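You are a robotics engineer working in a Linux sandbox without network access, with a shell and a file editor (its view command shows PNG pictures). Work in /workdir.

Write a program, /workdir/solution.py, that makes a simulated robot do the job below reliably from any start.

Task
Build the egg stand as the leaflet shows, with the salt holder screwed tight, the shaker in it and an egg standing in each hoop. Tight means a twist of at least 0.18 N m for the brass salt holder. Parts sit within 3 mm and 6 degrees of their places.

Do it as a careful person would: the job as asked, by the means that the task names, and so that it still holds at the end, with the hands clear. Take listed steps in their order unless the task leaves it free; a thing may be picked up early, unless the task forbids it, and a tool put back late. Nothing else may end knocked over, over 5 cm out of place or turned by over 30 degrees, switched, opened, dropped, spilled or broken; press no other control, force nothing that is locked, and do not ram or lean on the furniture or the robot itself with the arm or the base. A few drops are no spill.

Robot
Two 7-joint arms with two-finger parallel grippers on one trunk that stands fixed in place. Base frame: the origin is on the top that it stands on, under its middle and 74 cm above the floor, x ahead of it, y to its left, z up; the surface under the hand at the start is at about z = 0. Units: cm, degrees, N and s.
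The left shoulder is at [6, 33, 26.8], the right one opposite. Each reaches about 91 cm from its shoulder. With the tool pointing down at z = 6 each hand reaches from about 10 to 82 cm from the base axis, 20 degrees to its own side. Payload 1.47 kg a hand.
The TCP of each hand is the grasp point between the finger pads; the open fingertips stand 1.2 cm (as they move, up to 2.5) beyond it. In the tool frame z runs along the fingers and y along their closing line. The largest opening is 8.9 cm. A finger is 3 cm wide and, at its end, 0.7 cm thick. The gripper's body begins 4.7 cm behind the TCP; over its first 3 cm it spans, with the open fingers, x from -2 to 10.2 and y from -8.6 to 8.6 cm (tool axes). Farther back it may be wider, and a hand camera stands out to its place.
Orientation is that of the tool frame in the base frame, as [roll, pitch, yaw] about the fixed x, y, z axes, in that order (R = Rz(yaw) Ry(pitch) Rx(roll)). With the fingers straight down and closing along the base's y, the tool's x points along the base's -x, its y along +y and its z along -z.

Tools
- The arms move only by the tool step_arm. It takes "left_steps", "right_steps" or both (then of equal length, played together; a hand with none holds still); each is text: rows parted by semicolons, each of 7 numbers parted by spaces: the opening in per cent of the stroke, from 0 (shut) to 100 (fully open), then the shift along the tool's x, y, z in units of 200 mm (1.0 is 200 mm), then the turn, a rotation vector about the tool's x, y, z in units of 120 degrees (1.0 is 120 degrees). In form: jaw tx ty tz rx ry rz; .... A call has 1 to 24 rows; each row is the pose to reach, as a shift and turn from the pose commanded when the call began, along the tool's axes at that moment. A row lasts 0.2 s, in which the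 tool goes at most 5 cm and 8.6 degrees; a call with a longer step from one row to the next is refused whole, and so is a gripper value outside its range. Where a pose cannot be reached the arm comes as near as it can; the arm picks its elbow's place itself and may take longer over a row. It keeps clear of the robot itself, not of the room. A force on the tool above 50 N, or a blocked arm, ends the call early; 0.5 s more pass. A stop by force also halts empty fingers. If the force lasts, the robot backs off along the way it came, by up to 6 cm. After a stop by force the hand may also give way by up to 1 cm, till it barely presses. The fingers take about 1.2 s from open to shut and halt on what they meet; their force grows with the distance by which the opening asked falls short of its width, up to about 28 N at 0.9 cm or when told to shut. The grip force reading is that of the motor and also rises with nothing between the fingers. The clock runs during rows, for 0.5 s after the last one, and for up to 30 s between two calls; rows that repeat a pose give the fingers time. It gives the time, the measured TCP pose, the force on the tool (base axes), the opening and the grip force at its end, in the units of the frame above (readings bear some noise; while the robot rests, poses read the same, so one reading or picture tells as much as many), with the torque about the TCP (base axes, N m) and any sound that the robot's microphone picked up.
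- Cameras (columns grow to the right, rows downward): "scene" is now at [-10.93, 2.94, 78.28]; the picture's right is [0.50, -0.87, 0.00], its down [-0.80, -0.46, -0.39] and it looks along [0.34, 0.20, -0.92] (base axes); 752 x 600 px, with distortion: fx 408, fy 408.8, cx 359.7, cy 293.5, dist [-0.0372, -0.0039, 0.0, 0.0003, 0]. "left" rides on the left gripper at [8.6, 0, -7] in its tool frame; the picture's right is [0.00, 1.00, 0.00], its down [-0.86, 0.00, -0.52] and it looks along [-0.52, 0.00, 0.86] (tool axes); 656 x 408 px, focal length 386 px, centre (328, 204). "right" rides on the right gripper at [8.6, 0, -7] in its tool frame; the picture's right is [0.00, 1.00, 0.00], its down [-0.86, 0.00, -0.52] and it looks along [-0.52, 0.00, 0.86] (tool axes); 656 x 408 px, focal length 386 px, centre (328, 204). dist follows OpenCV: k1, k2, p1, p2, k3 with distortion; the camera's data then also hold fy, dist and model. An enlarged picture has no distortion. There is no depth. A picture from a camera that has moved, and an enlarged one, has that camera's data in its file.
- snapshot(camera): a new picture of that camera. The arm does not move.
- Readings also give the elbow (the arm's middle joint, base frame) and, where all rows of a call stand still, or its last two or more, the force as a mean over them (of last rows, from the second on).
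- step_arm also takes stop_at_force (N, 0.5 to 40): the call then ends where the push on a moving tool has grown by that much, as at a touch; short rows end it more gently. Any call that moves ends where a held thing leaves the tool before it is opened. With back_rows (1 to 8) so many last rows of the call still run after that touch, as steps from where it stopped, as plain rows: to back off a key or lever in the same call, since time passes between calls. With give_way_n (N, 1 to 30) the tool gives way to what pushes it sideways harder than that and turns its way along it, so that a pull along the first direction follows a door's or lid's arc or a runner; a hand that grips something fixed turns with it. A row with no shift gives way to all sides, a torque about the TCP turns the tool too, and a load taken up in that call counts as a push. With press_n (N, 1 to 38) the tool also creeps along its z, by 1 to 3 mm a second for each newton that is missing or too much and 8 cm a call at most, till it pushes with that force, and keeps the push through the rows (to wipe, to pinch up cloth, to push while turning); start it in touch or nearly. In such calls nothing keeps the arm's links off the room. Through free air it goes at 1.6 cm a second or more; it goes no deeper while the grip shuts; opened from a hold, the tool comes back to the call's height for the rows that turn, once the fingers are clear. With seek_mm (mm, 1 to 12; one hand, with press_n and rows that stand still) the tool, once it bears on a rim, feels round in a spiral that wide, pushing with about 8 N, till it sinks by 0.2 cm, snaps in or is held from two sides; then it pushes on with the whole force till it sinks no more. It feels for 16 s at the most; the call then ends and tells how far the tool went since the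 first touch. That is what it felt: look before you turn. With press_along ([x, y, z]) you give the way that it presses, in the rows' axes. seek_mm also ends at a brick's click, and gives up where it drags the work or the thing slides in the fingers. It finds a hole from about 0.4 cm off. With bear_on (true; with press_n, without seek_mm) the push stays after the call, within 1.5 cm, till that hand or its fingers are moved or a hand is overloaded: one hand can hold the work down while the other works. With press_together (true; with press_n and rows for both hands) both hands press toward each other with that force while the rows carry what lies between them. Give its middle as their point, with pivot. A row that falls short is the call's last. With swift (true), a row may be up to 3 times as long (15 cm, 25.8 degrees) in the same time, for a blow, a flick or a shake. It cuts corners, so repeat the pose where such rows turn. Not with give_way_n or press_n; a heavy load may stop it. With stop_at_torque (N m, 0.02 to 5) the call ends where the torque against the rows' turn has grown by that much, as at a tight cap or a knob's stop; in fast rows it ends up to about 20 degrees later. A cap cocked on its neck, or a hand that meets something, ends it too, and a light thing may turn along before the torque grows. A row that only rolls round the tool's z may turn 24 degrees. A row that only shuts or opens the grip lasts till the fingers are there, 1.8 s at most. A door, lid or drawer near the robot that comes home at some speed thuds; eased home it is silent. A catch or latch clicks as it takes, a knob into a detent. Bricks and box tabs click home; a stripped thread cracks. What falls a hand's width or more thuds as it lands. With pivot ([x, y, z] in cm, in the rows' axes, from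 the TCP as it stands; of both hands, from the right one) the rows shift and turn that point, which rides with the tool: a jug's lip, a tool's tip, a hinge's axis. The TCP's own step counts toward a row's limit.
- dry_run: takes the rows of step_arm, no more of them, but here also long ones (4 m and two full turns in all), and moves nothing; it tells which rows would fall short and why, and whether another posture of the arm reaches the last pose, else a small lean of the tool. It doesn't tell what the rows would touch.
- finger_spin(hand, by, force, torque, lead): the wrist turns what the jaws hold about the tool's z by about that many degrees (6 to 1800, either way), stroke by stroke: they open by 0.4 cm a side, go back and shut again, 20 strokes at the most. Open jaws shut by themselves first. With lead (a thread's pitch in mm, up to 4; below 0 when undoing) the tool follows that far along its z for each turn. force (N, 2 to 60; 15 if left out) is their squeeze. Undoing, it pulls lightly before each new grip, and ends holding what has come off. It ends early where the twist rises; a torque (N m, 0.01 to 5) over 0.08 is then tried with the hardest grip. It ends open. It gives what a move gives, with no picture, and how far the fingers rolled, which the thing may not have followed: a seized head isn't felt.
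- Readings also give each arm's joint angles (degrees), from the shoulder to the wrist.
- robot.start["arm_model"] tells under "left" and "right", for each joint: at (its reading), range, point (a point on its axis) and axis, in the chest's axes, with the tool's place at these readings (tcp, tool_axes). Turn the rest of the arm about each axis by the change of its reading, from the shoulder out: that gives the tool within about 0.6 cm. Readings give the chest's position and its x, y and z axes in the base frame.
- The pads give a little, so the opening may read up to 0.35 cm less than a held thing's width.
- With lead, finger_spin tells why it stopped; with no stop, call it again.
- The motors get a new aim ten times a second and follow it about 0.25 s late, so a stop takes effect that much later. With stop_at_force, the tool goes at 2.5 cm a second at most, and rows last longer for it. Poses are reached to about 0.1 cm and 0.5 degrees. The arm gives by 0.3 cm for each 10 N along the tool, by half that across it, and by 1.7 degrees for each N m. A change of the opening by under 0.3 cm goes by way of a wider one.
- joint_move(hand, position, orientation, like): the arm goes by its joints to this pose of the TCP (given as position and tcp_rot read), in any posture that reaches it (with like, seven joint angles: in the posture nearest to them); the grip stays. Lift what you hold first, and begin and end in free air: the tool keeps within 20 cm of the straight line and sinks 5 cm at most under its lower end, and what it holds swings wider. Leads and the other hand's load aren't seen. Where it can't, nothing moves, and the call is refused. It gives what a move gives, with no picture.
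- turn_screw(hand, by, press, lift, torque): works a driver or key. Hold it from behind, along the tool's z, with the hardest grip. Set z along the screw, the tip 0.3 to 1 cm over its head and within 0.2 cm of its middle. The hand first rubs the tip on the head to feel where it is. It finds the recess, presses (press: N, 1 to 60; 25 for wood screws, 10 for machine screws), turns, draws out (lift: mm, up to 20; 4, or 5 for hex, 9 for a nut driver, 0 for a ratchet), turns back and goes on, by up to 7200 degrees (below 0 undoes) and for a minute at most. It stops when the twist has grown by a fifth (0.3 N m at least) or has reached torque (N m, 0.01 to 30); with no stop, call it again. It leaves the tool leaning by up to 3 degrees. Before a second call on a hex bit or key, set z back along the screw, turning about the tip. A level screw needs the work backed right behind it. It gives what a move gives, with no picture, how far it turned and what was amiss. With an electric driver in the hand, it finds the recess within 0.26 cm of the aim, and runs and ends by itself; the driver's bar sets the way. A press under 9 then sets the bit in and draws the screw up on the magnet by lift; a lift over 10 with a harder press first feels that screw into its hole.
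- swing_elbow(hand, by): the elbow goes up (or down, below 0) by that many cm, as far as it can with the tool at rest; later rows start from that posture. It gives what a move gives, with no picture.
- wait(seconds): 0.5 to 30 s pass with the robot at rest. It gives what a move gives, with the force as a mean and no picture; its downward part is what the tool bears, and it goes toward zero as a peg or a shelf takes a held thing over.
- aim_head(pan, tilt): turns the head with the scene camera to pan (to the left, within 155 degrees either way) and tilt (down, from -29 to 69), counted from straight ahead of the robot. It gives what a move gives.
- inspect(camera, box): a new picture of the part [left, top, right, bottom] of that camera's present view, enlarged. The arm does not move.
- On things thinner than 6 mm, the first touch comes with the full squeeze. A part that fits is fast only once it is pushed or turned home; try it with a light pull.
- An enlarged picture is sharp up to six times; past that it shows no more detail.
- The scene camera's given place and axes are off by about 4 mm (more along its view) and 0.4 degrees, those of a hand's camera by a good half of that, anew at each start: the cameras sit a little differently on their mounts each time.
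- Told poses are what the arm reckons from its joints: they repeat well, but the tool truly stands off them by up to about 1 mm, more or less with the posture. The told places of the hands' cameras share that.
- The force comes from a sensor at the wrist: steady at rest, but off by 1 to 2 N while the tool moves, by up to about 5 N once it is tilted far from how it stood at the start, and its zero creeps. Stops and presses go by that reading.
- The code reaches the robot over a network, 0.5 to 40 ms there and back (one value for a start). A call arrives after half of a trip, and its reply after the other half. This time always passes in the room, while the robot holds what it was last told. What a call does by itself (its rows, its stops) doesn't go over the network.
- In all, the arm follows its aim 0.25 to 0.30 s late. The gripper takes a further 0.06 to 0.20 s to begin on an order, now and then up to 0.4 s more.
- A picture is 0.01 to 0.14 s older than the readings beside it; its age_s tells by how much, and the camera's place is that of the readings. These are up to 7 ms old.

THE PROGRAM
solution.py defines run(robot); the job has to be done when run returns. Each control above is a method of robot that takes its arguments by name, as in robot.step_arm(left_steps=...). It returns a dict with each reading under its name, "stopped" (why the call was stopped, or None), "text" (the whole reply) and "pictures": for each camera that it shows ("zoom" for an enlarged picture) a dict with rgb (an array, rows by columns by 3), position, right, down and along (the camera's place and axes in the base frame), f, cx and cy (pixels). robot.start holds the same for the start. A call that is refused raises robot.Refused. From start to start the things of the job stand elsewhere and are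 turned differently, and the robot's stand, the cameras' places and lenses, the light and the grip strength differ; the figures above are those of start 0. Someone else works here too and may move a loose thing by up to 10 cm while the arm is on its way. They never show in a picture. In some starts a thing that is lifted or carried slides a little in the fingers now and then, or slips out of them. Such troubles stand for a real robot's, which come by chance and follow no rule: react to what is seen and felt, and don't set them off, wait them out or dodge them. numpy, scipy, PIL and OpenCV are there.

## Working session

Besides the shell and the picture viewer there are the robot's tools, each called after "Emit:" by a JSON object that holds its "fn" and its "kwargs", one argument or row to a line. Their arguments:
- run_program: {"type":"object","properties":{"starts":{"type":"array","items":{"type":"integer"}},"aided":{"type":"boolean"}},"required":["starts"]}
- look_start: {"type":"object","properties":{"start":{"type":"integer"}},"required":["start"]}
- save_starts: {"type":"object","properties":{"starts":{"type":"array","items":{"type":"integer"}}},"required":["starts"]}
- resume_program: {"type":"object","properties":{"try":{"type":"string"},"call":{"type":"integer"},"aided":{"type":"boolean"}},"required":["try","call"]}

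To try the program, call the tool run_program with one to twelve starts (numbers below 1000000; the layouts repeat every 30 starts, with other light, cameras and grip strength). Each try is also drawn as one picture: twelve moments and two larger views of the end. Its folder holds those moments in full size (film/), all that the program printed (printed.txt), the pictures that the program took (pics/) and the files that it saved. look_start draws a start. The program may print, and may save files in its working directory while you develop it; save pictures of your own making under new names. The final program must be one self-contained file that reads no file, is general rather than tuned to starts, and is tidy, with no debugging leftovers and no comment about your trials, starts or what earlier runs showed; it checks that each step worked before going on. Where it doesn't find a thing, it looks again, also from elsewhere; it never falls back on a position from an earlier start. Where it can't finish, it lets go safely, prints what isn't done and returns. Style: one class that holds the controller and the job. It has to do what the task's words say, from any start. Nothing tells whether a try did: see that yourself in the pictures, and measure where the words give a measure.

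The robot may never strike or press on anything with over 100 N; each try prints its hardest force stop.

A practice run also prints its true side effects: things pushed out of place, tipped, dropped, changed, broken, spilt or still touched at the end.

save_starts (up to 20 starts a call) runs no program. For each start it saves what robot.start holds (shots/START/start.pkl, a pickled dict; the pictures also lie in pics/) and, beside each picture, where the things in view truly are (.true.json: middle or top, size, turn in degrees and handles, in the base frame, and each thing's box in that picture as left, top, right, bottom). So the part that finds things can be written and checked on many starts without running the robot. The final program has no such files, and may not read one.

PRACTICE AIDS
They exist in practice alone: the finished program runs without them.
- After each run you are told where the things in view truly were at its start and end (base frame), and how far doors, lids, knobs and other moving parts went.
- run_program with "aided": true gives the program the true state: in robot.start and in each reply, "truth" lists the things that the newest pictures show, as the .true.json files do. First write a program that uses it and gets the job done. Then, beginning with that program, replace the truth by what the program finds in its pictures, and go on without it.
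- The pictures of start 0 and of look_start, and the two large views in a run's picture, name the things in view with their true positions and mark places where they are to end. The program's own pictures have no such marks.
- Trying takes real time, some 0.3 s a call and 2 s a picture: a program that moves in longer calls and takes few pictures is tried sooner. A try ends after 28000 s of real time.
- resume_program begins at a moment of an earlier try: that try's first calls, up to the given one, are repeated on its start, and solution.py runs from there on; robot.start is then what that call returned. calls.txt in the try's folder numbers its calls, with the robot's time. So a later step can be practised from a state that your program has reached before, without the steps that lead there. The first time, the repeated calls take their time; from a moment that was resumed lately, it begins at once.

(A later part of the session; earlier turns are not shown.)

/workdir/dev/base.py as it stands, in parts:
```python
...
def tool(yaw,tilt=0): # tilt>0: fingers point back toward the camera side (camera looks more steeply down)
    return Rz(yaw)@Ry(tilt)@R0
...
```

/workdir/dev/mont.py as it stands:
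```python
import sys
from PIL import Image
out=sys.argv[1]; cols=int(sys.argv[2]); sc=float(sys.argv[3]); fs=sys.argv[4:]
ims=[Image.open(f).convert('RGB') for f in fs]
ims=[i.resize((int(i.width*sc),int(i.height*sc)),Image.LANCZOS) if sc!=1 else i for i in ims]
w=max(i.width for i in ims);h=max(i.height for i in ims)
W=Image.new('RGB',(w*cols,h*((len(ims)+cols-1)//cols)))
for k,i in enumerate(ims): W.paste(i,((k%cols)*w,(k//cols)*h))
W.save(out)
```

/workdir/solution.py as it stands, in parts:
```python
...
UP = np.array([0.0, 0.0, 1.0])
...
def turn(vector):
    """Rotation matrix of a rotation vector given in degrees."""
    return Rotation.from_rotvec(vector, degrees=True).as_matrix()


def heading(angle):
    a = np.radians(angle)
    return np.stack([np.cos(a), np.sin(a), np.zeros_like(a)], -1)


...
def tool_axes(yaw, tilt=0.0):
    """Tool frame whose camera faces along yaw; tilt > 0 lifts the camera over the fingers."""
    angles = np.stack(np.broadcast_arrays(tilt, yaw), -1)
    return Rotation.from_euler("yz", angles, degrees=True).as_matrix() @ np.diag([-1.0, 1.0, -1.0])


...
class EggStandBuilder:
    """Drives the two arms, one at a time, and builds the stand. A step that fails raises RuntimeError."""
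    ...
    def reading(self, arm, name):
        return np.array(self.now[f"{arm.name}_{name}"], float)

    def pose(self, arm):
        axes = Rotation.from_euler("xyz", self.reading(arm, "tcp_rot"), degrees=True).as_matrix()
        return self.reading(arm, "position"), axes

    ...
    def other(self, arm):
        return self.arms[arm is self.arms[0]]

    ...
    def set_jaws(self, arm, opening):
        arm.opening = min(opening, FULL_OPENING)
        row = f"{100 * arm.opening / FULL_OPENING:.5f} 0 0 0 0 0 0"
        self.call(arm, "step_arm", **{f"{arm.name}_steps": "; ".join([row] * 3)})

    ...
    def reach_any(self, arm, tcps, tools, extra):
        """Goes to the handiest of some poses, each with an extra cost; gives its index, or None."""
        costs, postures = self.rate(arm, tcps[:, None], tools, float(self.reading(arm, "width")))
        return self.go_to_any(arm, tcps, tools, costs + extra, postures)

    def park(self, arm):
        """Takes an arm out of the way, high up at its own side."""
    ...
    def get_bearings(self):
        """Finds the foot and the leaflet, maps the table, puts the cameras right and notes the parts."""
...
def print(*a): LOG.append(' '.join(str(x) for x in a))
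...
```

```bash
cd /workdir && grep -n "" runs/025_start306/log.txt | sed -n '/PICK brass/,/review/p' | cut -c1-215 | head -90
```

```text
7:PICK brass stem [27.85 -4.29  0.03] right cost 3.0 tilt 30 yaw -235 q [ 72.   6.   0. 131. -26.  65. 143.] cpu 2.5 call 41
8:   44 t113 step_arm r  p[20.98, -74.99, 39.96] F[-0.05, 0.19, 0.27] M[-0.05, 0.0, 0.0] w4.05 g0.0 
9:sight True brass stem [27.87 -4.22  1.74] tilt 0.0 err [ 0.07 -0.02  0.04] truetilt 0 sup 0.90 score 0.89
10:   52 t124 step_arm r  p[25.28, -0.6, 11.58] F[-0.1, 1.1, -1.1] M[-0.22, -0.09, -0.07] w4.05 g0.0 
11:   53 t128 step_arm r {'stop_at_force': 5.0} p[27.43, -3.61, 5.07] F[-0.1, 1.2, -0.9] M[-0.22, -0.07, -0.04] w4.05 g0.1 
12:   54 t129 step_arm r {'stop_at_force': 5.0} p[27.44, -3.63, 3.58] F[-0.1, 1.0, -1.0] M[-0.2, -0.08, -0.04] w4.05 g0.1 
13:   55 t131 step_arm r  p[27.44, -3.63, 3.57] F[-0.08, 1.05, -0.92] M[-0.2, -0.07, -0.04] w2.11 g16.9 
14:   56 t132 step_arm r {'stop_at_force': 8.0} p[27.43, -3.55, 5.04] F[-0.2, 1.0, -1.9] M[-0.2, -0.07, -0.05] w2.11 g17.0 
15:   57 t133 step_arm r  p[27.43, -3.56, 5.03] F[-0.3, 1.0, -2.0] M[-0.21, -0.08, -0.04] w2.11 g16.9 
16:   58 t134 step_arm r  p[25.25, -0.55, 11.57] F[0.1, 0.9, -2.0] M[-0.18, -0.04, -0.06] w2.11 g16.3 
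17:CARRY [34.25 26.46  2.31]  tilt 30 yaw -165 call 59
18:grip brass stem [31.54 25.59 17.55] tilt 0.3 err [-0.06 -0.11  0.05] truetilt 0 moved [ 0.02  0.08 -0.01] turned 0.1 True
19:stand foot [34.41 26.41  6.47] tilt 0.0 err [ 0.21 -0.19 -0.03] truetilt 0 yaw 0.0 True [('egg stand', 0, -89.0)]
20:   61 t138 step_arm r {'stop_at_force': 6.0} p[33.72, 26.32, 19.47] F[0.8, 0.6, 0.1] M[-0.11, 0.15, -0.03] w2.11 g16.6 
21:   62 t140 step_arm r {'stop_at_force': 5.0} p[33.67, 26.3, 16.96] F[0.7, 0.4, 0.1] M[-0.08, 0.15, 0.0] w2.11 g16.4 
22:grip brass stem [34.38 26.42 15.15] tilt 0.2 err [-0.02 -0.08  0.05] truetilt 0 moved [-0.01 -0.01 -0.03] turned 0.1 True
23:   64 t141 step_arm r {'stop_at_force': 5.0} p[33.67, 26.3, 17.01] F[0.6, 0.2, 0.2] M[-0.06, 0.15, 0.0] w2.11 g16.6 
24:   65 t142 wait r {'seconds': 0.5} p[33.67, 26.3, 17.0] F[0.64, 0.25, 0.1] M[-0.07, 0.15, 0.0] w2.11 g16.6 
25:   66 t145 step_arm r {'stop_at_force': 6.0} p[33.61, 26.36, 16.25] F[-0.6, 1.6, 1.3] M[-0.06, 0.21, -0.01] w2.11 g16.3 stopped in row 14 (right hand): the force on the tool changed by as much as was asked; the c
26:   67 t146 wait r {'seconds': 0.5} p[33.62, 26.36, 16.25] F[-1.2, 1.66, 0.94] M[-0.04, 0.23, -0.01] w2.11 g16.8 
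27:grip brass stem [34.33 26.46 14.46] tilt 0.7 err [ 0.03 -0.14  0.06] truetilt 1 moved [ 0.01  0.02 -0.02] turned 0.6 True
28:   69 t147 step_arm r {'stop_at_force': 10.0} p[33.68, 26.32, 16.39] F[-1.6, 1.3, 0.4] M[-0.03, 0.25, 0.01] w2.11 g16.8 
29:   70 t149 step_arm r {'stop_at_force': 7.5} p[33.75, 26.38, 16.24] F[0.3, 0.4, 0.8] M[-0.09, 0.15, -0.01] w2.11 g16.9 stopped in row 8 (right hand): the force on the tool changed by as much as was asked; the com
30:   71 t150 wait r {'seconds': 0.5} p[33.74, 26.4, 16.24] F[0.44, 0.55, 0.78] M[-0.05, 0.18, 0.01] w2.11 g16.8 
31:grip brass stem [34.49 26.48 14.45] tilt 4.5 err [-0.01 -0.12  0.05] truetilt 5 moved [0.   0.01 0.01] turned 4.4 True
32:   73 t152 step_arm r {'stop_at_force': 10.0} p[33.51, 26.25, 16.31] F[1.1, 0.5, 0.1] M[-0.1, 0.2, 0.0] w2.11 g17.0 
33:   74 t154 step_arm r {'stop_at_force': 9.0} p[33.43, 26.31, 15.39] F[-0.1, 1.7, 0.6] M[-0.07, 0.22, -0.01] w2.11 g16.4 
34:   75 t155 wait r {'seconds': 0.5} p[33.43, 26.3, 15.39] F[-0.65, 2.01, 0.42] M[-0.08, 0.24, -0.01] w2.11 g16.9 
35:   76 t157 step_arm r {'stop_at_force': 10.0} p[33.4, 26.32, 13.48] F[0.0, 1.0, 0.5] M[-0.07, 0.19, 0.0] w2.11 g16.6 
36:   77 t158 wait r {'seconds': 0.5} p[33.4, 26.32, 13.49] F[0.06, 0.84, 0.14] M[-0.06, 0.18, 0.01] w2.11 g16.4 
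37:HEIGHT brass stem [34.27 26.45 11.73] tilt 0.2 err [-0.03 -0.15 -0.07] truetilt 1 moved [-0.02  0.    0.02]
38:   79 t159 step_arm r {'stop_at_force': 10.0} p[33.4, 26.33, 13.5] F[0.1, 0.6, 0.0] M[-0.09, 0.18, -0.01] w2.11 g16.6 
39:   80 t160 step_arm r {'stop_at_force': 12.5} p[33.4, 26.33, 13.5] F[0.3, 0.7, 0.0] M[-0.1, 0.2, -0.01] w2.11 g16.6 
40:   81 t161 wait r {'seconds': 0.5} p[33.4, 26.33, 13.51] F[0.28, 0.59, 0.06] M[-0.09, 0.18, 0.0] w2.11 g16.4 
41:HEIGHT brass stem [34.27 26.46 11.74] tilt 0.2 err [-0.03 -0.14 -0.06] truetilt 1 moved [-0.01  0.    0.01]
42:   83 t162 step_arm r {'stop_at_force': 10.0} p[33.4, 26.33, 13.51] F[0.4, 0.6, 0.3] M[-0.08, 0.18, 0.0] w2.11 g16.6 
43:   84 t162 step_arm r {'stop_at_force': 15.0} p[33.4, 26.33, 13.51] F[0.4, 0.7, 0.3] M[-0.09, 0.18, 0.0] w2.11 g17.0 
44:   85 t164 wait r {'seconds': 0.5} p[33.4, 26.33, 13.51] F[0.41, 0.65, 0.28] M[-0.07, 0.18, 0.0] w2.11 g16.2 
45:HEIGHT brass stem [34.27 26.46 11.73] tilt 0.2 err [-0.03 -0.14 -0.07] truetilt 1 moved [-0.  0.  0.]
46:   87 t165 step_arm r {'stop_at_force': 10.0} p[33.4, 26.33, 13.51] F[0.5, 0.7, 0.4] M[-0.09, 0.19, 0.0] w2.11 g16.7 
47:   88 t165 step_arm r {'stop_at_force': 17.5} p[33.4, 26.33, 13.51] F[0.5, 0.6, 0.3] M[-0.08, 0.18, 0.01] w2.11 g17.0 
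48:   89 t166 wait r {'seconds': 0.5} p[33.4, 26.33, 13.51] F[0.42, 0.62, 0.36] M[-0.08, 0.17, 0.0] w2.11 g16.6 
49:HEIGHT brass stem [34.27 26.46 11.75] tilt 0.2 err [-0.03 -0.14 -0.05] truetilt 1 moved [ 0.01 -0.   -0.01]
50:   91 t168 step_arm r {'stop_at_force': 10.0} p[33.4, 26.33, 13.51] F[0.4, 0.5, 0.3] M[-0.08, 0.18, 0.0] w2.11 g16.8 
51:   92 t169 step_arm r {'stop_at_force': 20.0} p[33.4, 26.33, 13.51] F[0.4, 0.5, 0.3] M[-0.07, 0.18, 0.01] w2.11 g16.6 
52:   93 t170 wait r {'seconds': 0.5} p[33.4, 26.33, 13.51] F[0.4, 0.55, 0.31] M[-0.07, 0.17, 0.0] w2.11 g16.2 
53:HEIGHT brass stem [34.27 26.46 11.74] tilt 0.2 err [-0.03 -0.14 -0.06] truetilt 1 moved [-0.01  0.    0.01]
54:   95 t171 step_arm r {'stop_at_force': 10.0} p[33.4, 26.33, 13.51] F[0.4, 0.5, 0.3] M[-0.07, 0.18, 0.01] w2.11 g17.3 
55:   96 t172 step_arm r {'stop_at_force': 22.5} p[33.4, 26.33, 13.51] F[0.4, 0.6, 0.2] M[-0.07, 0.16, 0.01] w2.11 g16.4 
56:   97 t173 wait r {'seconds': 0.5} p[33.4, 26.33, 13.51] F[0.4, 0.57, 0.26] M[-0.09, 0.17, -0.01] w2.11 g16.3 
57:HEIGHT brass stem [34.27 26.46 11.73] tilt 0.2 err [-0.03 -0.14 -0.07] truetilt 1 moved [-0.  0.  0.]
58:   99 t174 step_arm r {'stop_at_force': 10.0} p[33.4, 26.33, 13.51] F[0.4, 0.6, 0.2] M[-0.09, 0.16, 0.0] w2.11 g16.6 
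59:Setback: the brass stem does not go down.
60:   100 t175 step_arm r  p[33.91, 26.0, 19.43] F[0.9, 0.3, 0.0] M[-0.07, 0.19, 0.01] w2.11 g16.8 
61:   101 t176 step_arm r  p[30.94, 25.14, 21.27] F[0.6, 0.2, 0.1] M[-0.07, 0.16, 0.0] w2.11 g16.9 
62:CARRY [34.41 26.41  2.23]  tilt 35 yaw -135 call 102
63:grip brass stem [32.06 23.95 17.65] tilt 0.9 err [ 0.06 -0.15  0.05] truetilt 1 moved [ 0.07  0.02 -0.09] turned 0.7 True
64:stand foot [34.37 26.49  6.46] tilt 0.0 err [ 0.17 -0.11 -0.04] truetilt 0 yaw 0.0 True [('egg stand', 0, -89.0)]
65:   104 t180 step_arm r {'stop_at_force': 6.0} p[33.67, 25.98, 19.17] F[0.8, -0.2, 1.1] M[-0.13, 0.21, 0.08] w2.11 g16.7 
66:   105 t181 step_arm r {'stop_at_force': 5.0} p[33.66, 25.96, 16.8] F[1.0, -0.2, 1.0] M[-0.12, 0.23, 0.08] w2.11 g16.4 
67:grip brass stem [34.33 26.52 15.16] tilt 0.2 err [ 0.03 -0.08  0.06] truetilt 0 moved [-0.01 -0.06 -0.03] turned 0.1 True
68:   107 t182 step_arm r {'stop_at_force': 5.0} p[33.72, 25.85, 16.78] F[1.0, 0.0, 1.0] M[-0.13, 0.23, 0.07] w2.11 g16.5 
69:   108 t183 wait r {'seconds': 0.5} p[33.7, 25.86, 16.79] F[0.94, -0.03, 1.06] M[-0.14, 0.23, 0.07] w2.11 g16.6 
70:   109 t186 step_arm r {'stop_at_force': 6.0} p[33.65, 25.94, 16.01] F[0.4, -0.5, 0.9] M[-0.12, 0.25, 0.08] w2.11 g16.8 stopped in row 12 (right hand): the force on the tool changed by as much as was asked; the c
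71:   110 t187 wait r {'seconds': 0.5} p[33.72, 25.92, 16.19] F[0.42, -0.1, 1.2] M[-0.13, 0.23, 0.07] w2.11 g16.7 
72:grip brass stem [34.43 26.45 14.57] tilt 0.1 err [ 0.03 -0.15  0.07] truetilt 0 moved [ 0.01  0.06 -0.01] turned 0.1 True
73:   112 t188 step_arm r {'stop_at_force': 10.0} p[33.68, 25.99, 16.27] F[0.7, -0.3, 1.0] M[-0.1, 0.19, 0.07] w2.11 g17.0 
74:   113 t191 step_arm r {'stop_at_force': 7.5} p[33.54, 25.97, 15.28] F[0.7, -0.1, 1.3] M[-0.14, 0.2, 0.05] w2.11 g16.8 
75:   114 t192 wait r {'seconds': 0.5} p[33.55, 25.96, 15.29] F[0.74, -0.14, 1.17] M[-0.12, 0.21, 0.06] w2.11 g17.4 
76:   115 t197 step_arm r {'stop_at_force': 10.0} p[33.63, 25.98, 6.11] F[0.9, 0.0, 1.2] M[-0.15, 0.24, 0.07] w2.11 g17.1 
77:   116 t200 step_arm r {'stop_at_force': 5.0} p[33.59, 26.02, 5.61] F[0.9, -0.2, 2.3] M[-0.11, 0.19, 0.07] w2.11 g16.8 stopped in row 11 (right hand): the force on the tool changed by as much as was asked; the co
78:   117 t201 step_arm r  p[33.59, 26.02, 5.61] F[0.81, -0.2, 2.13] M[-0.12, 0.23, 0.07] w3.09 g0.0 
79:   118 t203 step_arm r  p[33.65, 25.84, 19.12] F[0.9, -0.1, 1.9] M[-0.11, 0.21, 0.07] w3.09 g0.1 
80:   119 t204 step_arm r  p[31.3, 23.3, 21.27] F[1.0, 0.0, 1.9] M[-0.12, 0.22, 0.06] w3.09 g0.1 
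81:stand foot [34.28 26.52  6.45] tilt 0.0 err [ 0.08 -0.08 -0.05] truetilt 0 yaw 0.0 True [('egg stand', 0, -89.0)]
82:review 1 brass stem [34.29 26.58  3.92] tilt 0.0 err [ 0.09 -0.12  0.02] truetilt 0 sup 0.86 score 0.73
```

```bash
cd /workdir && cat src/a_head.py src/b_shapes.py | cut -c1-130
```

```text
"""Builds the egg stand of the leaflet with the two arms, guided by the hand cameras.

Lengths are in cm, angles in degrees, forces in N; places are in the robot's base frame.
"""
import math
from itertools import product
from types import SimpleNamespace as Record

import cv2
import numpy as np
from scipy import ndimage
from scipy.spatial.transform import Rotation

UP = np.array([0.0, 0.0, 1.0])
HANDS = ("left", "right")


# ---------------------------------------------------------------- small geometry

def unit(v):
    return v / np.maximum(np.linalg.norm(v, axis=-1, keepdims=True), 1e-9)


def wrap(angle):
    return (angle + 180.0) % 360.0 - 180.0


def turn(vector):
    """Rotation matrix of a rotation vector given in degrees."""
    return Rotation.from_rotvec(vector, degrees=True).as_matrix()


def heading(angle):
    a = np.radians(angle)
    return np.stack([np.cos(a), np.sin(a), np.zeros_like(a)], -1)


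def bearing(v):
    return np.degrees(np.arctan2(v[..., 1], v[..., 0]))


def angle_between(a, b):
    return np.degrees(np.arccos(np.clip(np.sum(unit(a) * unit(b), -1), -1.0, 1.0)))


def shortest_turn(a, b):
    """The least rotation that takes direction a to direction b."""
    axis = np.cross(a, b)
    if np.linalg.norm(axis) < 1e-9:
        axis = np.cross(a, [1.0, 0.3, 0.1])
    return turn(unit(axis) * angle_between(a, b))


def flat_distance(a, b):
    return np.linalg.norm((np.asarray(a) - np.asarray(b))[..., :2], axis=-1)


def level_grid(xs, ys):
    return np.stack(np.meshgrid(xs, ys, [0.0], indexing="ij"), -1)[:, :, 0]


def tool_axes(yaw, tilt=0.0):
    """Tool frame whose camera faces along yaw; tilt > 0 lifts the camera over the fingers."""
    angles = np.stack(np.broadcast_arrays(tilt, yaw), -1)
    return Rotation.from_euler("yz", angles, degrees=True).as_matrix() @ np.diag([-1.0, 1.0, -1.0])


# ---------------------------------------------------------------- the parts' shapes

def lathe(profile, creases, at=(0.0, 0.0, 0.0)):
    """A turned body. The profile (radius, height) runs from its underside over the outside
    to its top; creases lists the corners that show as an edge from any side."""
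    profile = np.array(profile, float)
    cell = 0.02
    solid = np.zeros((int(profile[:, 1].max() / cell) + 8, int(profile[:, 0].max() / cell) + 8), np.uint8)
    cv2.fillPoly(solid, [np.round(profile / cell).astype(np.int32) + [0, 3]], 1)
    solid = cv2.erode(solid, np.ones((3, 3), np.uint8))
    return Record(profile=profile, creases=list(creases), solid=solid > 0, cell=cell, at=np.array(at, float),
                  extent=float(np.hypot(2 * profile[:, 0].max(), profile[:, 1].max())))


def stem_body(h):
    return lathe([(0.44, 0.1), (0.54, 0), (1.2, 0), (1.2, 0.3), (1.05, 0.65), (1.05, h - 0.65), (1.2, h - 0.3),
                  (1.2, h), (0.54, h), (0.44, h - 0.1), (0.44, h - 0.2)], creases=(0, 2, 7, 9))


def egg_body():
    t = np.linspace(0.0, math.pi, 41)
    radius = 2.2 * np.sin(t) * (1 + 0.075 * np.cos(t))
    return lathe(np.stack([radius, 2.85 * (1 - np.cos(t))], 1), creases=())


ROD_TOP = 12.87
HOOP_CIRCLE, HOOP_INNER, HOOP_OUTER, HOOP_HEIGHT = 6.2, 1.725, 2.255, 0.4
HOOP_PLACES = HOOP_CIRCLE * heading(np.arange(6) * 60.0)
HOOPS = [lathe([(HOOP_INNER, 0), (HOOP_OUTER, 0), (HOOP_OUTER, HOOP_HEIGHT), (HOOP_INNER, HOOP_HEIGHT)],
               creases=(2, 3), at=place) for place in HOOP_PLACES]

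# A part's frame has its origin in the middle of its underside and z along its axis.
PARTS = {
    "foot": Record(radius=6.75, height=ROD_TOP, bodies=[
        lathe([(0, 0), (6.75, 0), (6.75, 0.6), (1.2, 2.1), (0, 2.1)], creases=(2,)),
        lathe([(0, 2.1), (0.4, 2.1), (0.4, 12.7), (0.3, ROD_TOP), (0, ROD_TOP)], creases=(3,))]),
    "brass stem": Record(radius=1.2, height=3.4, bodies=[stem_body(3.4)]),
    "carrier": Record(radius=8.45, height=1.8, bodies=HOOPS + [
        lathe([(0.44, 0), (1.3, 0), (1.3, 1.8), (0.54, 1.8), (0.44, 1.7), (0.44, 1.6)], creases=(2, 4))]),
    "black stem": Record(radius=1.2, height=4.6, bodies=[stem_body(4.6)]),
    "holder": Record(radius=2.05, height=3.6, bodies=[
        lathe([(0.4, 0), (1.1, 0), (1.1, 1.4), (2.05, 1.4), (2.05, 3.6), (1.845, 3.6), (1.845, 1.7), (0, 1.7),
               (0, 1.0), (0.4, 1.0)], creases=(0, 1, 3, 4, 5))]),
    "shaker": Record(radius=1.6, height=6.3, bodies=[
        lathe([(0, 0), (1.5, 0), (1.6, 0.15), (1.6, 4.4), (1.48, 4.77), (1.48, 5.58), (0.7, 6.28), (0, 6.28)],
              creases=(1, 4, 5))]),
    "egg": Record(radius=2.2, height=5.7, bodies=[egg_body()]),
}


def is_inside(body, points):
    points = points - body.at
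    row = np.round(points[..., 2] / body.cell).astype(int) + 3
    col = np.round(np.hypot(points[..., 0], points[..., 1]) / body.cell).astype(int)
    return body.solid[row.clip(0, body.solid.shape[0] - 1), col.clip(0, body.solid.shape[1] - 1)]


def body_edges(body, eye, gap):
    """Points about gap apart on the outline and creases of a body, with the edges' directions."""
    eye = eye - body.at
    far, facing = max(math.hypot(eye[0], eye[1]), 1e-6), math.atan2(eye[1], eye[0])
    r, h = body.profile.T
    dr, dh = np.diff(r), np.diff(h)
    points, along = [], []
    for i in np.flatnonzero(r > 0.05):
        phi = np.linspace(0, 2 * math.pi, max(12, int(2 * math.pi * r[i] / gap)), endpoint=False)
        if i not in body.creases:
            if not 0 < i < len(r) - 1:
                continue
            lit = [dh[k] * (far * np.cos(phi - facing) - r[i]) - dr[k] * (eye[2] - h[i]) > 0 for k in (i - 1, i)]
            phi = phi[lit[0] != lit[1]]
        points.append(np.stack([r[i] * np.cos(phi), r[i] * np.sin(phi), np.full(len(phi), h[i])], 1))
        along.append(np.stack([-np.sin(phi), np.cos(phi), np.zeros(len(phi))], 1))
        if i not in body.creases and not body.creases:
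            normal = np.stack([np.cos(phi) * (dh[i - 1] + dh[i]), np.sin(phi) * (dh[i - 1] + dh[i]),
                               np.full(len(phi), -dr[i - 1] - dr[i])], 1)
            along[-1] = unit(np.cross(normal, points[-1] - eye))
    for i in np.flatnonzero(np.abs(dh) > 1e-6):
        cosine = (r[i] + dr[i] / dh[i] * (eye[2] - h[i])) / far
        length = math.hypot(dr[i], dh[i])
        if abs(cosine) < 1:
            count = max(1, round(length / gap))
            t = (np.arange(count) + 0.5) / count
            for phi in facing + np.array([1, -1]) * math.acos(cosine):
                out = np.array([math.cos(phi), math.sin(phi), 0.0])
                line = np.outer(r[i] + t * dr[i], out) + np.outer(h[i] + t * dh[i], UP)
                points.append(line)
                along.append(unit(np.cross(out * dh[i] - UP * dr[i], line - eye)))
    return np.concatenate(points) + body.at, np.concatenate(along)


def part_edges(bodies, origin, axes, eye, gap):
    """The edges of a part that are in sight from eye: points and directions in the base frame."""
    eye = axes.T @ (eye - origin)
    found = [body_edges(body, eye, gap) for body in bodies]
    points, along = (np.concatenate(column) for column in zip(*found))
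    reach = max(body.extent for body in bodies)
    rays = points[:, None] + unit(eye - points)[:, None] * np.geomspace(0.08, reach, 40)[:, None]
    clear = ~np.any([is_inside(body, rays).any(1) for body in bodies], 0)
    return origin + points[clear] @ axes.T, along[clear] @ axes.T
```

```bash
cd /workdir && cat dev/lib.py | cut -c1-220; cat dev/plan_sim.py | head -50 | cut -c1-220; ls runs/025_start300/pics | grep png | tr '\n' ' ' | cut -c400-1100
```

```text
import glob,json,sys,pickle,os
src=''.join(open(f).read() for f in sorted(glob.glob('/workdir/src/[a-e]_*.py')))
exec(compile(src,'lib_src','exec'))
np.set_printoptions(precision=3,suppress=True,linewidth=170)
def loadpic(path):
    d=json.load(open(path[:-4]+'.json')); d={k:(np.array(v) if isinstance(v,list) else v) for k,v in d.items()}
    d['rgb']=cv2.imread(path)[...,::-1].copy(); return d
def loadview(path,width=8.89,mount=np.zeros(6)):
    p=loadpic(path); A=np.stack([p[k] for k in ('right','down','along')],1); R=Rotation.from_matrix(A@CAMERA_AXES.T).as_matrix()
    return make_view(p,p['position']-R@CAMERA_PLACE,R,width,mount)
def draw(view,items,img=None,spacing=5):
    im=(255*(view.rgb/255)**0.75).astype(np.uint8).copy() if img is None else img
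    for bodies,o,A in items:
        e=visible_edges(view,bodies,o,A,spacing)
        for u,v in e.pixels: cv2.circle(im,(int(round(u*8)),int(round(v*8))),6,(0,255,0),-1,cv2.LINE_AA,3)
    return im
def sheet(ims,cols,path='/workdir/view/a.png',sc=1.0):
    ims=[cv2.resize(i,None,fx=sc,fy=sc,interpolation=cv2.INTER_AREA) for i in ims] if sc!=1 else ims
    h=max(i.shape[0] for i in ims); w=max(i.shape[1] for i in ims); n=-(-len(ims)//cols)
    W=np.zeros((n*h,cols*w,3),np.uint8)
    for k,i in enumerate(ims): W[k//cols*h:k//cols*h+i.shape[0],k%cols*w:k%cols*w+i.shape[1]]=i
    cv2.imwrite(path,W[...,::-1])
NAMES={'egg stand foot':'foot','short brass stem':'brass stem','egg carrier':'carrier','long black stem':'black stem','brass salt holder':'holder','blue salt shaker':'shaker','boiled egg':'egg'}
def surveys(pat='runs/*/survey.pkl'):
    for f in sorted(glob.glob('/workdir/'+pat)):
        d=pickle.load(open(f,'rb')); s=int(f.split('start')[-1].split('/')[0]); T=[]
        for t in d['truth']:
            if not any(u['name']==t['name'] and flat_distance(u['centre'],t['centre'])<1 for u in T): T.append(t)
        vs=[]
        for v in d['views']:
            w=make_view(v['pic'],np.array(v['tcp']),Rotation.from_euler('xyz',v['rot'],degrees=True).as_matrix(),8.89,np.zeros(6)); w.hand=v['hand']; w.q=v['q']; vs.append(w)
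        yield s,vs,T,d
def shots(run):
    out=[]
    for d in pickle.load(open(glob.glob(f'/workdir/runs/{run}*/shots.pkl')[0],'rb')):
        v=make_view(d['pic'],d['tcp'],d['tool'],d['width'],d['mount']); v.d=Record(**d)
        for k in ('held','stand'):
            if d[k]: setattr(v.d,k,Record(**d[k]))
        v.d.fitted=[Record(**t) for t in d['fitted']]; v.d.loose=[Record(**t) for t in d['loose']]
        out.append(v)
    return out
def crop(view,items,at,rad,size=420,gamma=0.7,spacing=4):
    c=project(view,np.array(at,float)); r=rad*view.f/np.linalg.norm(at-view.eye); k=size/2/r
    M=np.array([[k,0,size/2-k*c[0]],[0,k,size/2-k*c[1]]])
    im=cv2.warpAffine((255*(view.rgb/255)**gamma).astype(np.uint8),M,(size,size),flags=cv2.INTER_CUBIC)
    for bodies,o,A in items:
        e=visible_edges(view,bodies,o,A,spacing)
        for u,v in e.pixels@M[:,:2].T+M[:,2]: cv2.circle(im,(int(round(u*8)),int(round(v*8))),7,(0,255,0),-1,cv2.LINE_AA,3)
    return im
def thing_from(t):
    k=NAMES[t['name']]; A=turn(t['yaw']*UP)
    if t['tilt']>5: A=turn(t['yaw']*UP)@turn([0,t['tilt'],0.])
    off=t['tilt']>5 or t['centre'][2]>3.1 and k=='egg'
    return Record(kind=k,axes=A,origin=np.array(t['centre'])*[1,1,1 if off else 0]-(A[:,2]*PARTS[k].height/2 if off else 0))
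def calibrated(only=()):
    for s,vs,T,d in surveys():
        if only and s not in only: continue
        path=f'/tmp/mount{s}.pkl'
        if os.path.exists(path): M=pickle.load(open(path,'rb'))
        else:
            th=[thing_from(t) for t in T if t['name'] in NAMES and t['tilt']<5]
            B=[Record(**{**vars(b),'at':t.origin+t.axes@b.at}) for t in th for b in PARTS[t.kind].bodies]; M={}
            for h in HANDS:
                M[h]=np.zeros(6)
                for reach in (1.0,0.4): fit_shape([v for v in vs if v.hand==h],B,np.zeros(3),np.eye(3),[0.03]*3+[0]*3,reach,mount=M[h])
            pickle.dump(M,open(path,'wb'))
        for h in HANDS:
            w=table_colour([v for v in vs if v.hand==h])
            for v in vs:
                if v.hand==h: paint(v,w); set_mount(v,M[h])
        yield s,vs,T,d
exec(open('dev/plan_test.py').read().split("if __name__")[0])
class Sim(EggStandBuilder):
    def travel(s,arm,goal,tcp,tool):
        way=s.find_way(arm,goal)
        if way is None: s.out.append('noway'); return False
        arm.parked=False; s.put_at(arm,goal); return True
    def put_at(s,arm,q):
        tcp,tool,_,_=forward(arm.chain,q); s.now[arm.name+'_joint angles']=np.array(q); s.now[arm.name+'_position']=tcp[0]; s.now[arm.name+'_tcp_rot']=Rotation.from_matrix(tool[0]).as_euler('xyz',degrees=True)
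    def survey(s): pass
def simulate(s,T,seed):
    b=setup(s,T); b.__class__=Sim; b.out=out=[]; rng=np.random.default_rng(seed*100+s)
    for a in b.arms: a.rest=b.now[a.name+'_joint angles']; a.parked=True; b.put_at(a,a.rest)
    if seed:
        for _ in range(200):
            p=b.stand.origin+rng.uniform(5,10)*heading(rng.uniform(0,360))
            if all(flat_distance(p,t.origin)>7.5+PARTS[t.kind].radius for t in b.loose) and b.to_clutter[map_cell(p)]>7.5 and leaflet_gap(np.array([[[*p[:2],0.,7.5]]]),b.leaflet)[0]>0: b.stand.origin=p; break
    out.append(f'foot {b.stand.origin[0]:.0f},{b.stand.origin[1]:.0f}')
    for k in SPOTS:
        tries=0; b.detours=0
        while b.wanted(k) and any(t.kind==k for t in b.loose):
            tries+=1
            if tries>12: out.append('STUCK'); return out
            try: p=b.choose(k)
            except RuntimeError: out.append(f'{k[:5]}:NONE'); return out
            arm=p.arm; b.park(b.other(arm)); b.now[arm.name+'_width']=p.opening
            if not b.travel(arm,p.posture,p.path[0],p.tool): b.shunned.append((arm.name,p.path[-1],p.tool)); continue
            arm.held=p.held; b.loose=[t for t in b.loose if t is not p.thing]; b.now[arm.name+'_width']=GRIPS[k].width
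            way=b.carry(arm,b.seats(k)) if grip_suits(p.held) else None
            out.append(f'{k[:3]}{arm.name[0].upper()}{p.cost:.1f}')
            if way is None:
                way=b.carry(arm,b.table_seats(k)); out[-1]+='VIA'; b.detours+=1
                if way is None: out.append('NOROOM'); return out
                b.loose.append(Record(kind=k,origin=way[0].place,axes=p.thing.axes,score=1.0))
            else: b.fitted.append(Record(kind=k,origin=way[0].spot,axes=np.eye(3))); tries=0; b.detours=0
            arm.held=None
    return out
seeds=[int(a) for a in sys.argv[1].split(',')]; only=[int(a) for a in sys.argv[2:]]
for s,T in layouts():
    if only and s not in only: continue
    for seed in seeds:
        t0=time.time(); o=simulate(s,T,seed); print(s,seed,f'{time.time()-t0:.0f}s',' '.join(o),flush=True)
51_right.png 162_right.png 165_right.png 171_right.png 181_right.png 191_left.png 202_left.png 206_left.png 221_left.png 224_left.png 235_left.png 238_left.png 240_left.png 242_left.png 244_left.png 246_left.png 248_left.png 251_left.png 253_left.png 255_left.png 257_left.png 259_left.png 264_left.png 267_left.png 271_left.png 274_left.png 284_right.png 286_right.png 288_right.png 294_zoom.png 296_zoom.png 298_zoom.png 301_left.png 306_left.png 309_left.png 312_left.png 316_left.png 323_right.png 325_right.png 327_right.png 330_right.png 333_right.png 336_right.png 339_right.png 341_right.png 343_right.png 347_left.png 349_left.png 352_left.png 355_left.png 358_left.png 360_left.png 362_left.
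```

```bash
cd /workdir && cat dev/plan_test.py | cut -c1-220; sed -n '/PICK shaker/,/can.t be taken/p' runs/025_start300/log.txt | head -22 | cut -c1-230;  rm -f view/a.png; P=runs/025_start300/pics; python3 dev/mont.py view/a.png 2 1.0 $P/235_left.png $P/238_left.png $P/240_left.png $P/242_left.png
```

```text
exec(open('dev/lib.py').read())
exec(compile(''.join(open(f).read() for f in sorted(glob.glob('src/[g-z]_*.py'))),'job','exec'))
import time
def layouts():
    if not os.path.exists('/tmp/layouts.pkl'): pickle.dump(list(layouts_()),open('/tmp/layouts.pkl','wb'))
    return pickle.load(open('/tmp/layouts.pkl','rb'))
def layouts_():
    S={s%30:T for s,vs,T,d in surveys()}
    for f in sorted(glob.glob('/workdir/runs/*/shots.pkl')):
        n=int(f.split('start')[-1].split('/')[0])%30
        if n in S: continue
        T=[]
        for d in pickle.load(open(f,'rb'))[:13]:
            for t in d['truth'] or []:
                if not any(u['name']==t['name'] and flat_distance(u['centre'],t['centre'])<1 for u in T): T.append(t)
        if T: S[n]=T
    for s in range(30):
        T=S.get(s)
        if T is None:
            T=[]
            for f in glob.glob(f'shots/{s}/pics/*.true.json'):
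                d=json.load(open(f)); d=d if isinstance(d,list) else d['things']
                for t in d:
                    if not any(u['name']==t['name'] and flat_distance(u['centre'],t['centre'])<1 for u in T): T.append(t)
        yield s,T
def setup(s,T):
    st=pickle.load(open(f'shots/{s}/start.pkl','rb')); b=EggStandBuilder(Record(start=st))
    th=[Record(**vars(thing_from(t)),score=1.0) for t in T if t['name'] in NAMES]; b.stand=[t for t in th if t.kind=='foot'][0]; b.loose=[t for t in th if t.kind!='foot']
    L=[t for t in T if t['name']=='egg stand leaflet'][0]; b.leaflet=Record(origin=np.array([*L['centre'][:2],0])-9.65*heading(L['yaw']+90.),axes=turn((L['yaw']+90.)*UP))
    b.to_tall[:]=50
    cl=np.zeros(MAP.shape[:2],bool)
    for t in T:
        if t['name'] not in NAMES and 'leaflet' not in t['name']:
            q=(MAP-t['centre'])@turn(t['yaw']*UP); cl|=(abs(q[...,0])<t['size'][0]/2)&(abs(q[...,1])<t['size'][1]/2)
    b.to_clutter=MAP_CELL*ndimage.distance_transform_edt(~cl)
    for a in b.arms:
        sd=SIDE[a.name]; q,_=postures_for(a.chain,np.array([[21.,sd*75,40]]),tool_axes(np.array([-20.*sd])),0); b.now[a.name+'_joint angles']=q[0]; b.now[a.name+'_width']=8.89
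    return b
if __name__=='__main__':
  only=[int(a) for a in sys.argv[1:]]
  for s,T in layouts():
    if only and s not in only: continue
    b=setup(s,T); out=[]; t0=time.time()
    for k in SPOTS:
        while b.wanted(k) and any(t.kind==k for t in b.loose):
            try: p=b.choose(k)
            except RuntimeError: out.append(f'{k[:5]}:NONE'); b.loose=[t for t in b.loose if t.kind!=k]; continue
            tl=np.degrees(np.arcsin(-p.tool[2,0])); seats=b.seats(k); c=[b.rate_placing(p.arm,p.held,x)[2].min() if grip_suits(p.held) else np.inf for x in seats]
            out.append(f'{k[:3]}{p.arm.name[0].upper()}{p.cost:.1f}'+(f't{tl:.0f}' if abs(tl)>1 else '')+('' if np.isfinite(min(c)) else 'VIA'))
            b.loose=[t for t in b.loose if t is not p.thing]; b.fitted.append(Record(kind=k,origin=seats[np.argmin(c)].spot,axes=np.eye(3)))
    print(s,f'{time.time()-t0:.0f}s',' '.join(out),flush=True)
PICK shaker [11.11 -2.29 -0.02] left cost 2.6 tilt 30 yaw -14 q [  63.    5.    0.  129.   24.   69. -144.] cpu 1.4 call 188
   189 t430 step_arm l  p[24.51, 9.66, 21.71] F[0.37, 0.28, 0.09] M[-0.02, 0.08, 0.0] w4.8 g0.1 
sight True shaker [11.21 -2.19  3.14] tilt 0.0 err [ 0.01 -0.09 -0.06] truetilt 0 sup 1.00 score 1.00
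   193 t432 step_arm l  p[15.53, -3.27, 13.3] F[1.7, 0.7, -0.8] M[-0.07, 0.26, 0.05] w4.8 g0.2 
   194 t436 step_arm l {'stop_at_force': 5.0} p[11.89, -2.31, 6.78] F[1.5, 1.1, -0.6] M[-0.1, 0.24, 0.07] w4.8 g0.2 
   195 t438 step_arm l {'stop_at_force': 5.0} p[11.95, -2.38, 5.32] F[1.6, 1.2, -0.9] M[-0.14, 0.26, 0.09] w4.8 g0.0 
   196 t440 step_arm l  p[11.94, -2.37, 5.31] F[1.57, 1.0, -0.64] M[-0.11, 0.28, 0.08] w3.19 g17.0 
   197 t441 step_arm l {'stop_at_force': 8.0} p[11.95, -2.38, 6.78] F[1.6, 0.9, -1.4] M[-0.09, 0.26, 0.06] w3.19 g16.7 
   198 t442 step_arm l  p[11.93, -2.37, 6.76] F[1.4, 1.0, -1.7] M[-0.1, 0.25, 0.07] w3.19 g16.7 
   199 t443 step_arm l  p[15.59, -3.24, 13.34] F[1.9, 0.9, -1.0] M[-0.09, 0.32, 0.08] w2.47 g0.0 
Setback: the shaker slipped out of the fingers.
LOOK AGAIN [14.85 -3.07  8.01] call 199
   200 t444 joint_move l  p[15.59, -3.39, 13.54] F[1.7, -0.1, 0.3] M[-0.02, 0.2, 0.01] w2.88 g0.1 stopped (left hand): the held thing left the tool; the commanded pose is now the measured one
200 POSTURE [  68.  -13.    0.  122.   16.   83. -130.] [65.1, 4.3, -2.6, 128.6, 24.1, 69.3, -144.5]
stand foot [24.28  9.56  6.36] tilt 0.0 err [-0.12 -0.04 -0.14] truetilt 0 yaw -6.8 True [('egg stand', 0, -87.0), ('egg carri', 0, 173.0)]
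REVIEW-BAD 3 shaker [24.2   9.52 16.8 ] tilt 0.3 err [ 9.7   8.12 15.2 ] truetilt 90 sup 0.31 score 0.25
noted egg 20,21 0.91 | egg 7,45 0.89 | shake 14,1 0.89 t90 | egg 11,52 0.86 | egg -2,19 0.86 | egg 25,51 0.85 | egg 10,19 0.83
Setback: the shaker can't be taken where it was seen.
PICK shaker [74.51 61.77  1.6 ] left cost 4.1 tilt 15 yaw -90 q [-28.  64.  35.  46. -47.  77.  91.] cpu 0.3 call 251
Setback: the shaker is not where it was seen.
LOOK AGAIN [74.54 58.62  1.6 ] call 260
noted egg -1,19 0.95 | egg 24,51 0.93 | egg 7,45 0.91 | egg 20,21 0.90 | egg 11,52 0.86 | egg 10,19 0.82
```

View /workdir/view/a.png

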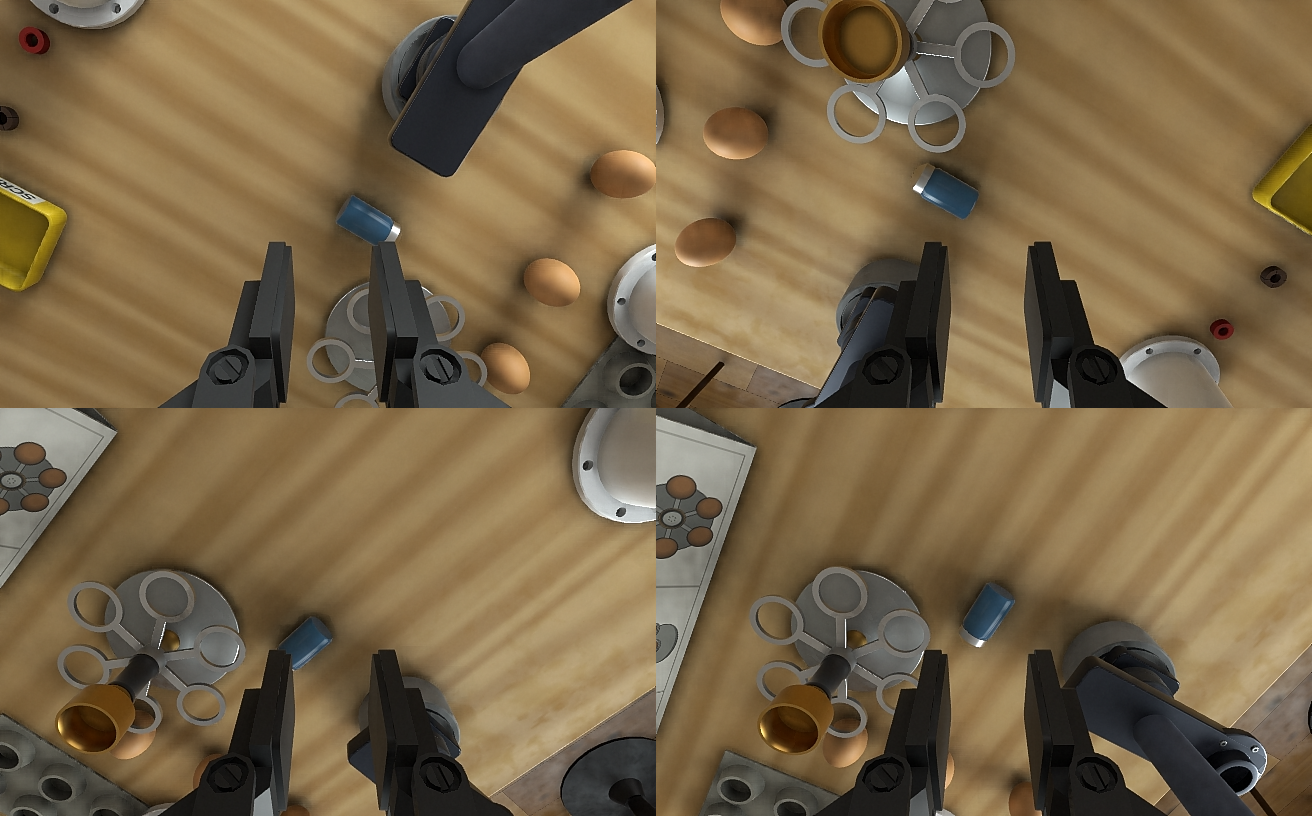

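```bash
cd /workdir && cat > dev/selfcol.py <<'EOF'

import re, pickle
def run(robot):
    b=EggStandBuilder(robot); b.get_bearings(); rng=np.random.default_rng(int(abs(b.stand.origin[0])*1000)); out=[]; shown=0
    for arm in b.arms:
        b.park(b.other(arm))
        for k in range(60):
            target=[np.array([6.,33,0]),np.array([6.,-33,0]),np.zeros(3)][k%3]
            for _ in range(30):
                az=rng.uniform(-110,110); tool=tool_axes(rng.uniform(0,360),rng.choice([-30,-15,0,15,30,45,60]))@turn([rng.choice([0,0,-20,20]),0,0])
                p=target+25*heading(az)+22*UP
                if b.reach_any(arm,p[None],tool[None],np.zeros(1)) is not None: break
            else: continue
            b.set_jaws(arm,rng.choice([3.2,4.0,5.2,6.0,7.3]))
            for j in range(8):
                a=az+rng.uniform(-35,35); z=rng.uniform(1.5,6); p1=target+24*heading(a)+z*UP; p2=target+2*heading(a)+z*UP
                s,A=b.pose(arm)
                rows='; '.join(' '.join(f'{v:.5f}' for v in (100*arm.opening/8.89,*(A.T@(q-s))/20,0,0,0)) for q in (p1,p2))
                t=robot.dry_run(**{arm.name+'_steps':rows})['text']
                if shown<3: print(t); shown+=1
                out.append(dict(hand=arm.name,target=target,p1=p1,p2=p2,tool=A,opening=arm.opening,text=t,q=b.reading(arm,'joint angles'),other=b.reading(b.other(arm),'joint angles'),chain=vars(arm.chain)))
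    pickle.dump(out,open('selfcol.pkl','wb')); print(len(out))
EOF
cat src/*.py dev/selfcol.py > solution.py
```

```text
(no output)
```

Emit:
{"fn": "run_program", "kwargs": {
  "starts": [3,11],
  "aided": true
}}

```text
start 3: the program ran to its end; ended at 971 s after 1408 calls; force stops 0; side effects: none; picture: runs/026_start3/film.png
truly, at the start (base frame, cm): egg stand foot middle [34.8, -2.8, 6.5], turned -90.0 degrees; egg carrier middle [39.3, -21.3, 0.9], turned 94.0 degrees; long black stem middle [27.2, -37.6, 2.3], turned -148.0 degrees; blue salt shaker middle [29.0, 11.1, 3.2], turned 97.0 degrees; boiled egg middle [9.7, 10.9, 2.9], turned -64.0 degrees; boiled egg middle [38.0, 9.4, 2.9], turned -108.0 degrees; boiled egg middle [15.5, 27.3, 2.9], turned -157.0 degrees; boiled egg middle [45.2, 11.9, 2.9], turned 2.0 degrees; boiled egg middle [46.3, -0.1, 2.9], turned 160.0 degrees; egg stand leaflet middle [61.6, -5.2, 13.3], turned -90.0 degrees; pulp egg flat middle [32.0, 23.0, 0.9], turned -90.0 degrees; yellow scrap tray middle [43.0, -46.0, 1.3], turned -90.0 degrees; worn brown seal middle [33.0, -49.0, 0.4], turned -90.0 degrees; new red seal middle [25.0, -49.0, 0.4], turned -90.0 degrees
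truly, at the end (base frame, cm): egg stand foot middle [34.8, -2.8, 6.5], turned -90.0 degrees; egg carrier middle [39.3, -21.3, 0.9], turned 94.0 degrees; long black stem middle [27.2, -37.6, 2.3], turned -148.0 degrees; blue salt shaker middle [29.0, 11.1, 3.2], turned 97.0 degrees; boiled egg middle [9.7, 10.9, 2.9], turned -64.0 degrees; boiled egg middle [38.0, 9.4, 2.9], turned -108.0 degrees; boiled egg middle [15.5, 27.3, 2.9], turned -157.0 degrees; boiled egg middle [45.2, 11.9, 2.9], turned 2.0 degrees; boiled egg middle [46.3, -0.1, 2.9], turned 160.0 degrees; brass salt holder middle [16.4, -12.4, 1.8], turned -59.0 degrees; new red seal middle [25.0, -49.0, 0.4], turned -90.0 degrees; worn brown seal middle [33.0, -49.0, 0.4], turned -90.0 degrees; yellow scrap tray middle [43.0, -46.0, 1.3], turned -90.0 degrees; egg stand leaflet middle [61.6, -5.2, 13.3], turned -90.0 degrees
left hand would fall short: row 2 (row 2: joint 2, 4 at its end (1 is at the shoulder); short by 13.1 cm and 0.0 degrees; no clear posture reaches the last pose from here)
left hand would fall short: row 2 (row 2: the arm would meet the robot's body; short by 12.0 cm and 0.0 degrees; no clear posture reaches the last pose from here)
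left hand would fall short: row 2 (row 2: the arm would meet the robot's body; short by 12.5 cm and 0.0 degrees; no clear posture reaches the last pose from here)
960

start 11: the program ran to its end; ended at 993 s after 1449 calls; force stops 0; side effects: none; picture: runs/026_start11/film.png
truly, at the start (base frame, cm): egg stand foot middle [38.4, 5.2, 6.5], turned -172.0 degrees; short brass stem middle [14.3, -17.9, 1.7], turned 173.0 degrees; egg carrier middle [38.7, -16.4, 0.9], turned 59.0 degrees; long black stem middle [20.2, -2.2, 2.3], turned 25.0 degrees; blue salt shaker middle [14.1, 4.4, 3.2], turned 147.0 degrees; boiled egg middle [46.9, 41.1, 2.9], turned -27.0 degrees; boiled egg middle [9.1, 15.0, 2.9], turned 34.0 degrees; boiled egg middle [16.5, 20.5, 2.9], turned -81.0 degrees; boiled egg middle [42.1, 21.8, 2.9], turned 76.0 degrees; boiled egg middle [51.5, 32.9, 2.9], turned -133.0 degrees; boiled egg middle [31.7, 21.0, 2.9], turned 69.0 degrees; brass salt holder middle [21.8, 13.1, 1.8], turned 121.0 degrees; egg stand leaflet middle [61.9, 7.0, 13.3], turned -90.0 degrees; pulp egg flat middle [32.0, 33.0, 0.9], turned -90.0 degrees; yellow scrap tray middle [43.0, -36.0, 1.3], turned -90.0 degrees
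truly, at the end (base frame, cm): egg stand foot middle [38.4, 5.2, 6.5], turned -172.0 degrees; short brass stem middle [14.3, -17.9, 1.7], turned 173.0 degrees; egg carrier middle [38.7, -16.4, 0.9], turned 59.0 degrees; long black stem middle [20.2, -2.2, 2.3], turned 25.0 degrees; blue salt shaker middle [14.1, 4.4, 3.2], turned 147.0 degrees; boiled egg middle [46.9, 41.1, 2.9], turned -27.0 degrees; boiled egg middle [9.1, 15.0, 2.9], turned 34.0 degrees; boiled egg middle [16.5, 20.5, 2.9], turned -81.0 degrees; boiled egg middle [42.1, 21.8, 2.9], turned 76.0 degrees; boiled egg middle [51.5, 32.9, 2.9], turned -133.0 degrees; boiled egg middle [31.7, 21.0, 2.9], turned 69.0 degrees; brass salt holder middle [21.8, 13.1, 1.8], turned 121.0 degrees
left hand would fall short: row 2 (row 2: the arm would meet the robot's body; short by 8.5 cm and 0.0 degrees; no clear posture reaches the last pose from here)
left hand would fall short: row 2 (row 2: the arm would meet the robot's body; short by 9.6 cm and 0.0 degrees; no clear posture reaches the last pose from here)
left hand would fall short: row 2 (row 2: joint 4 at its end (1 is at the shoulder); short by 8.5 cm and 0.0 degrees; no clear posture reaches the last pose from here)
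960
```

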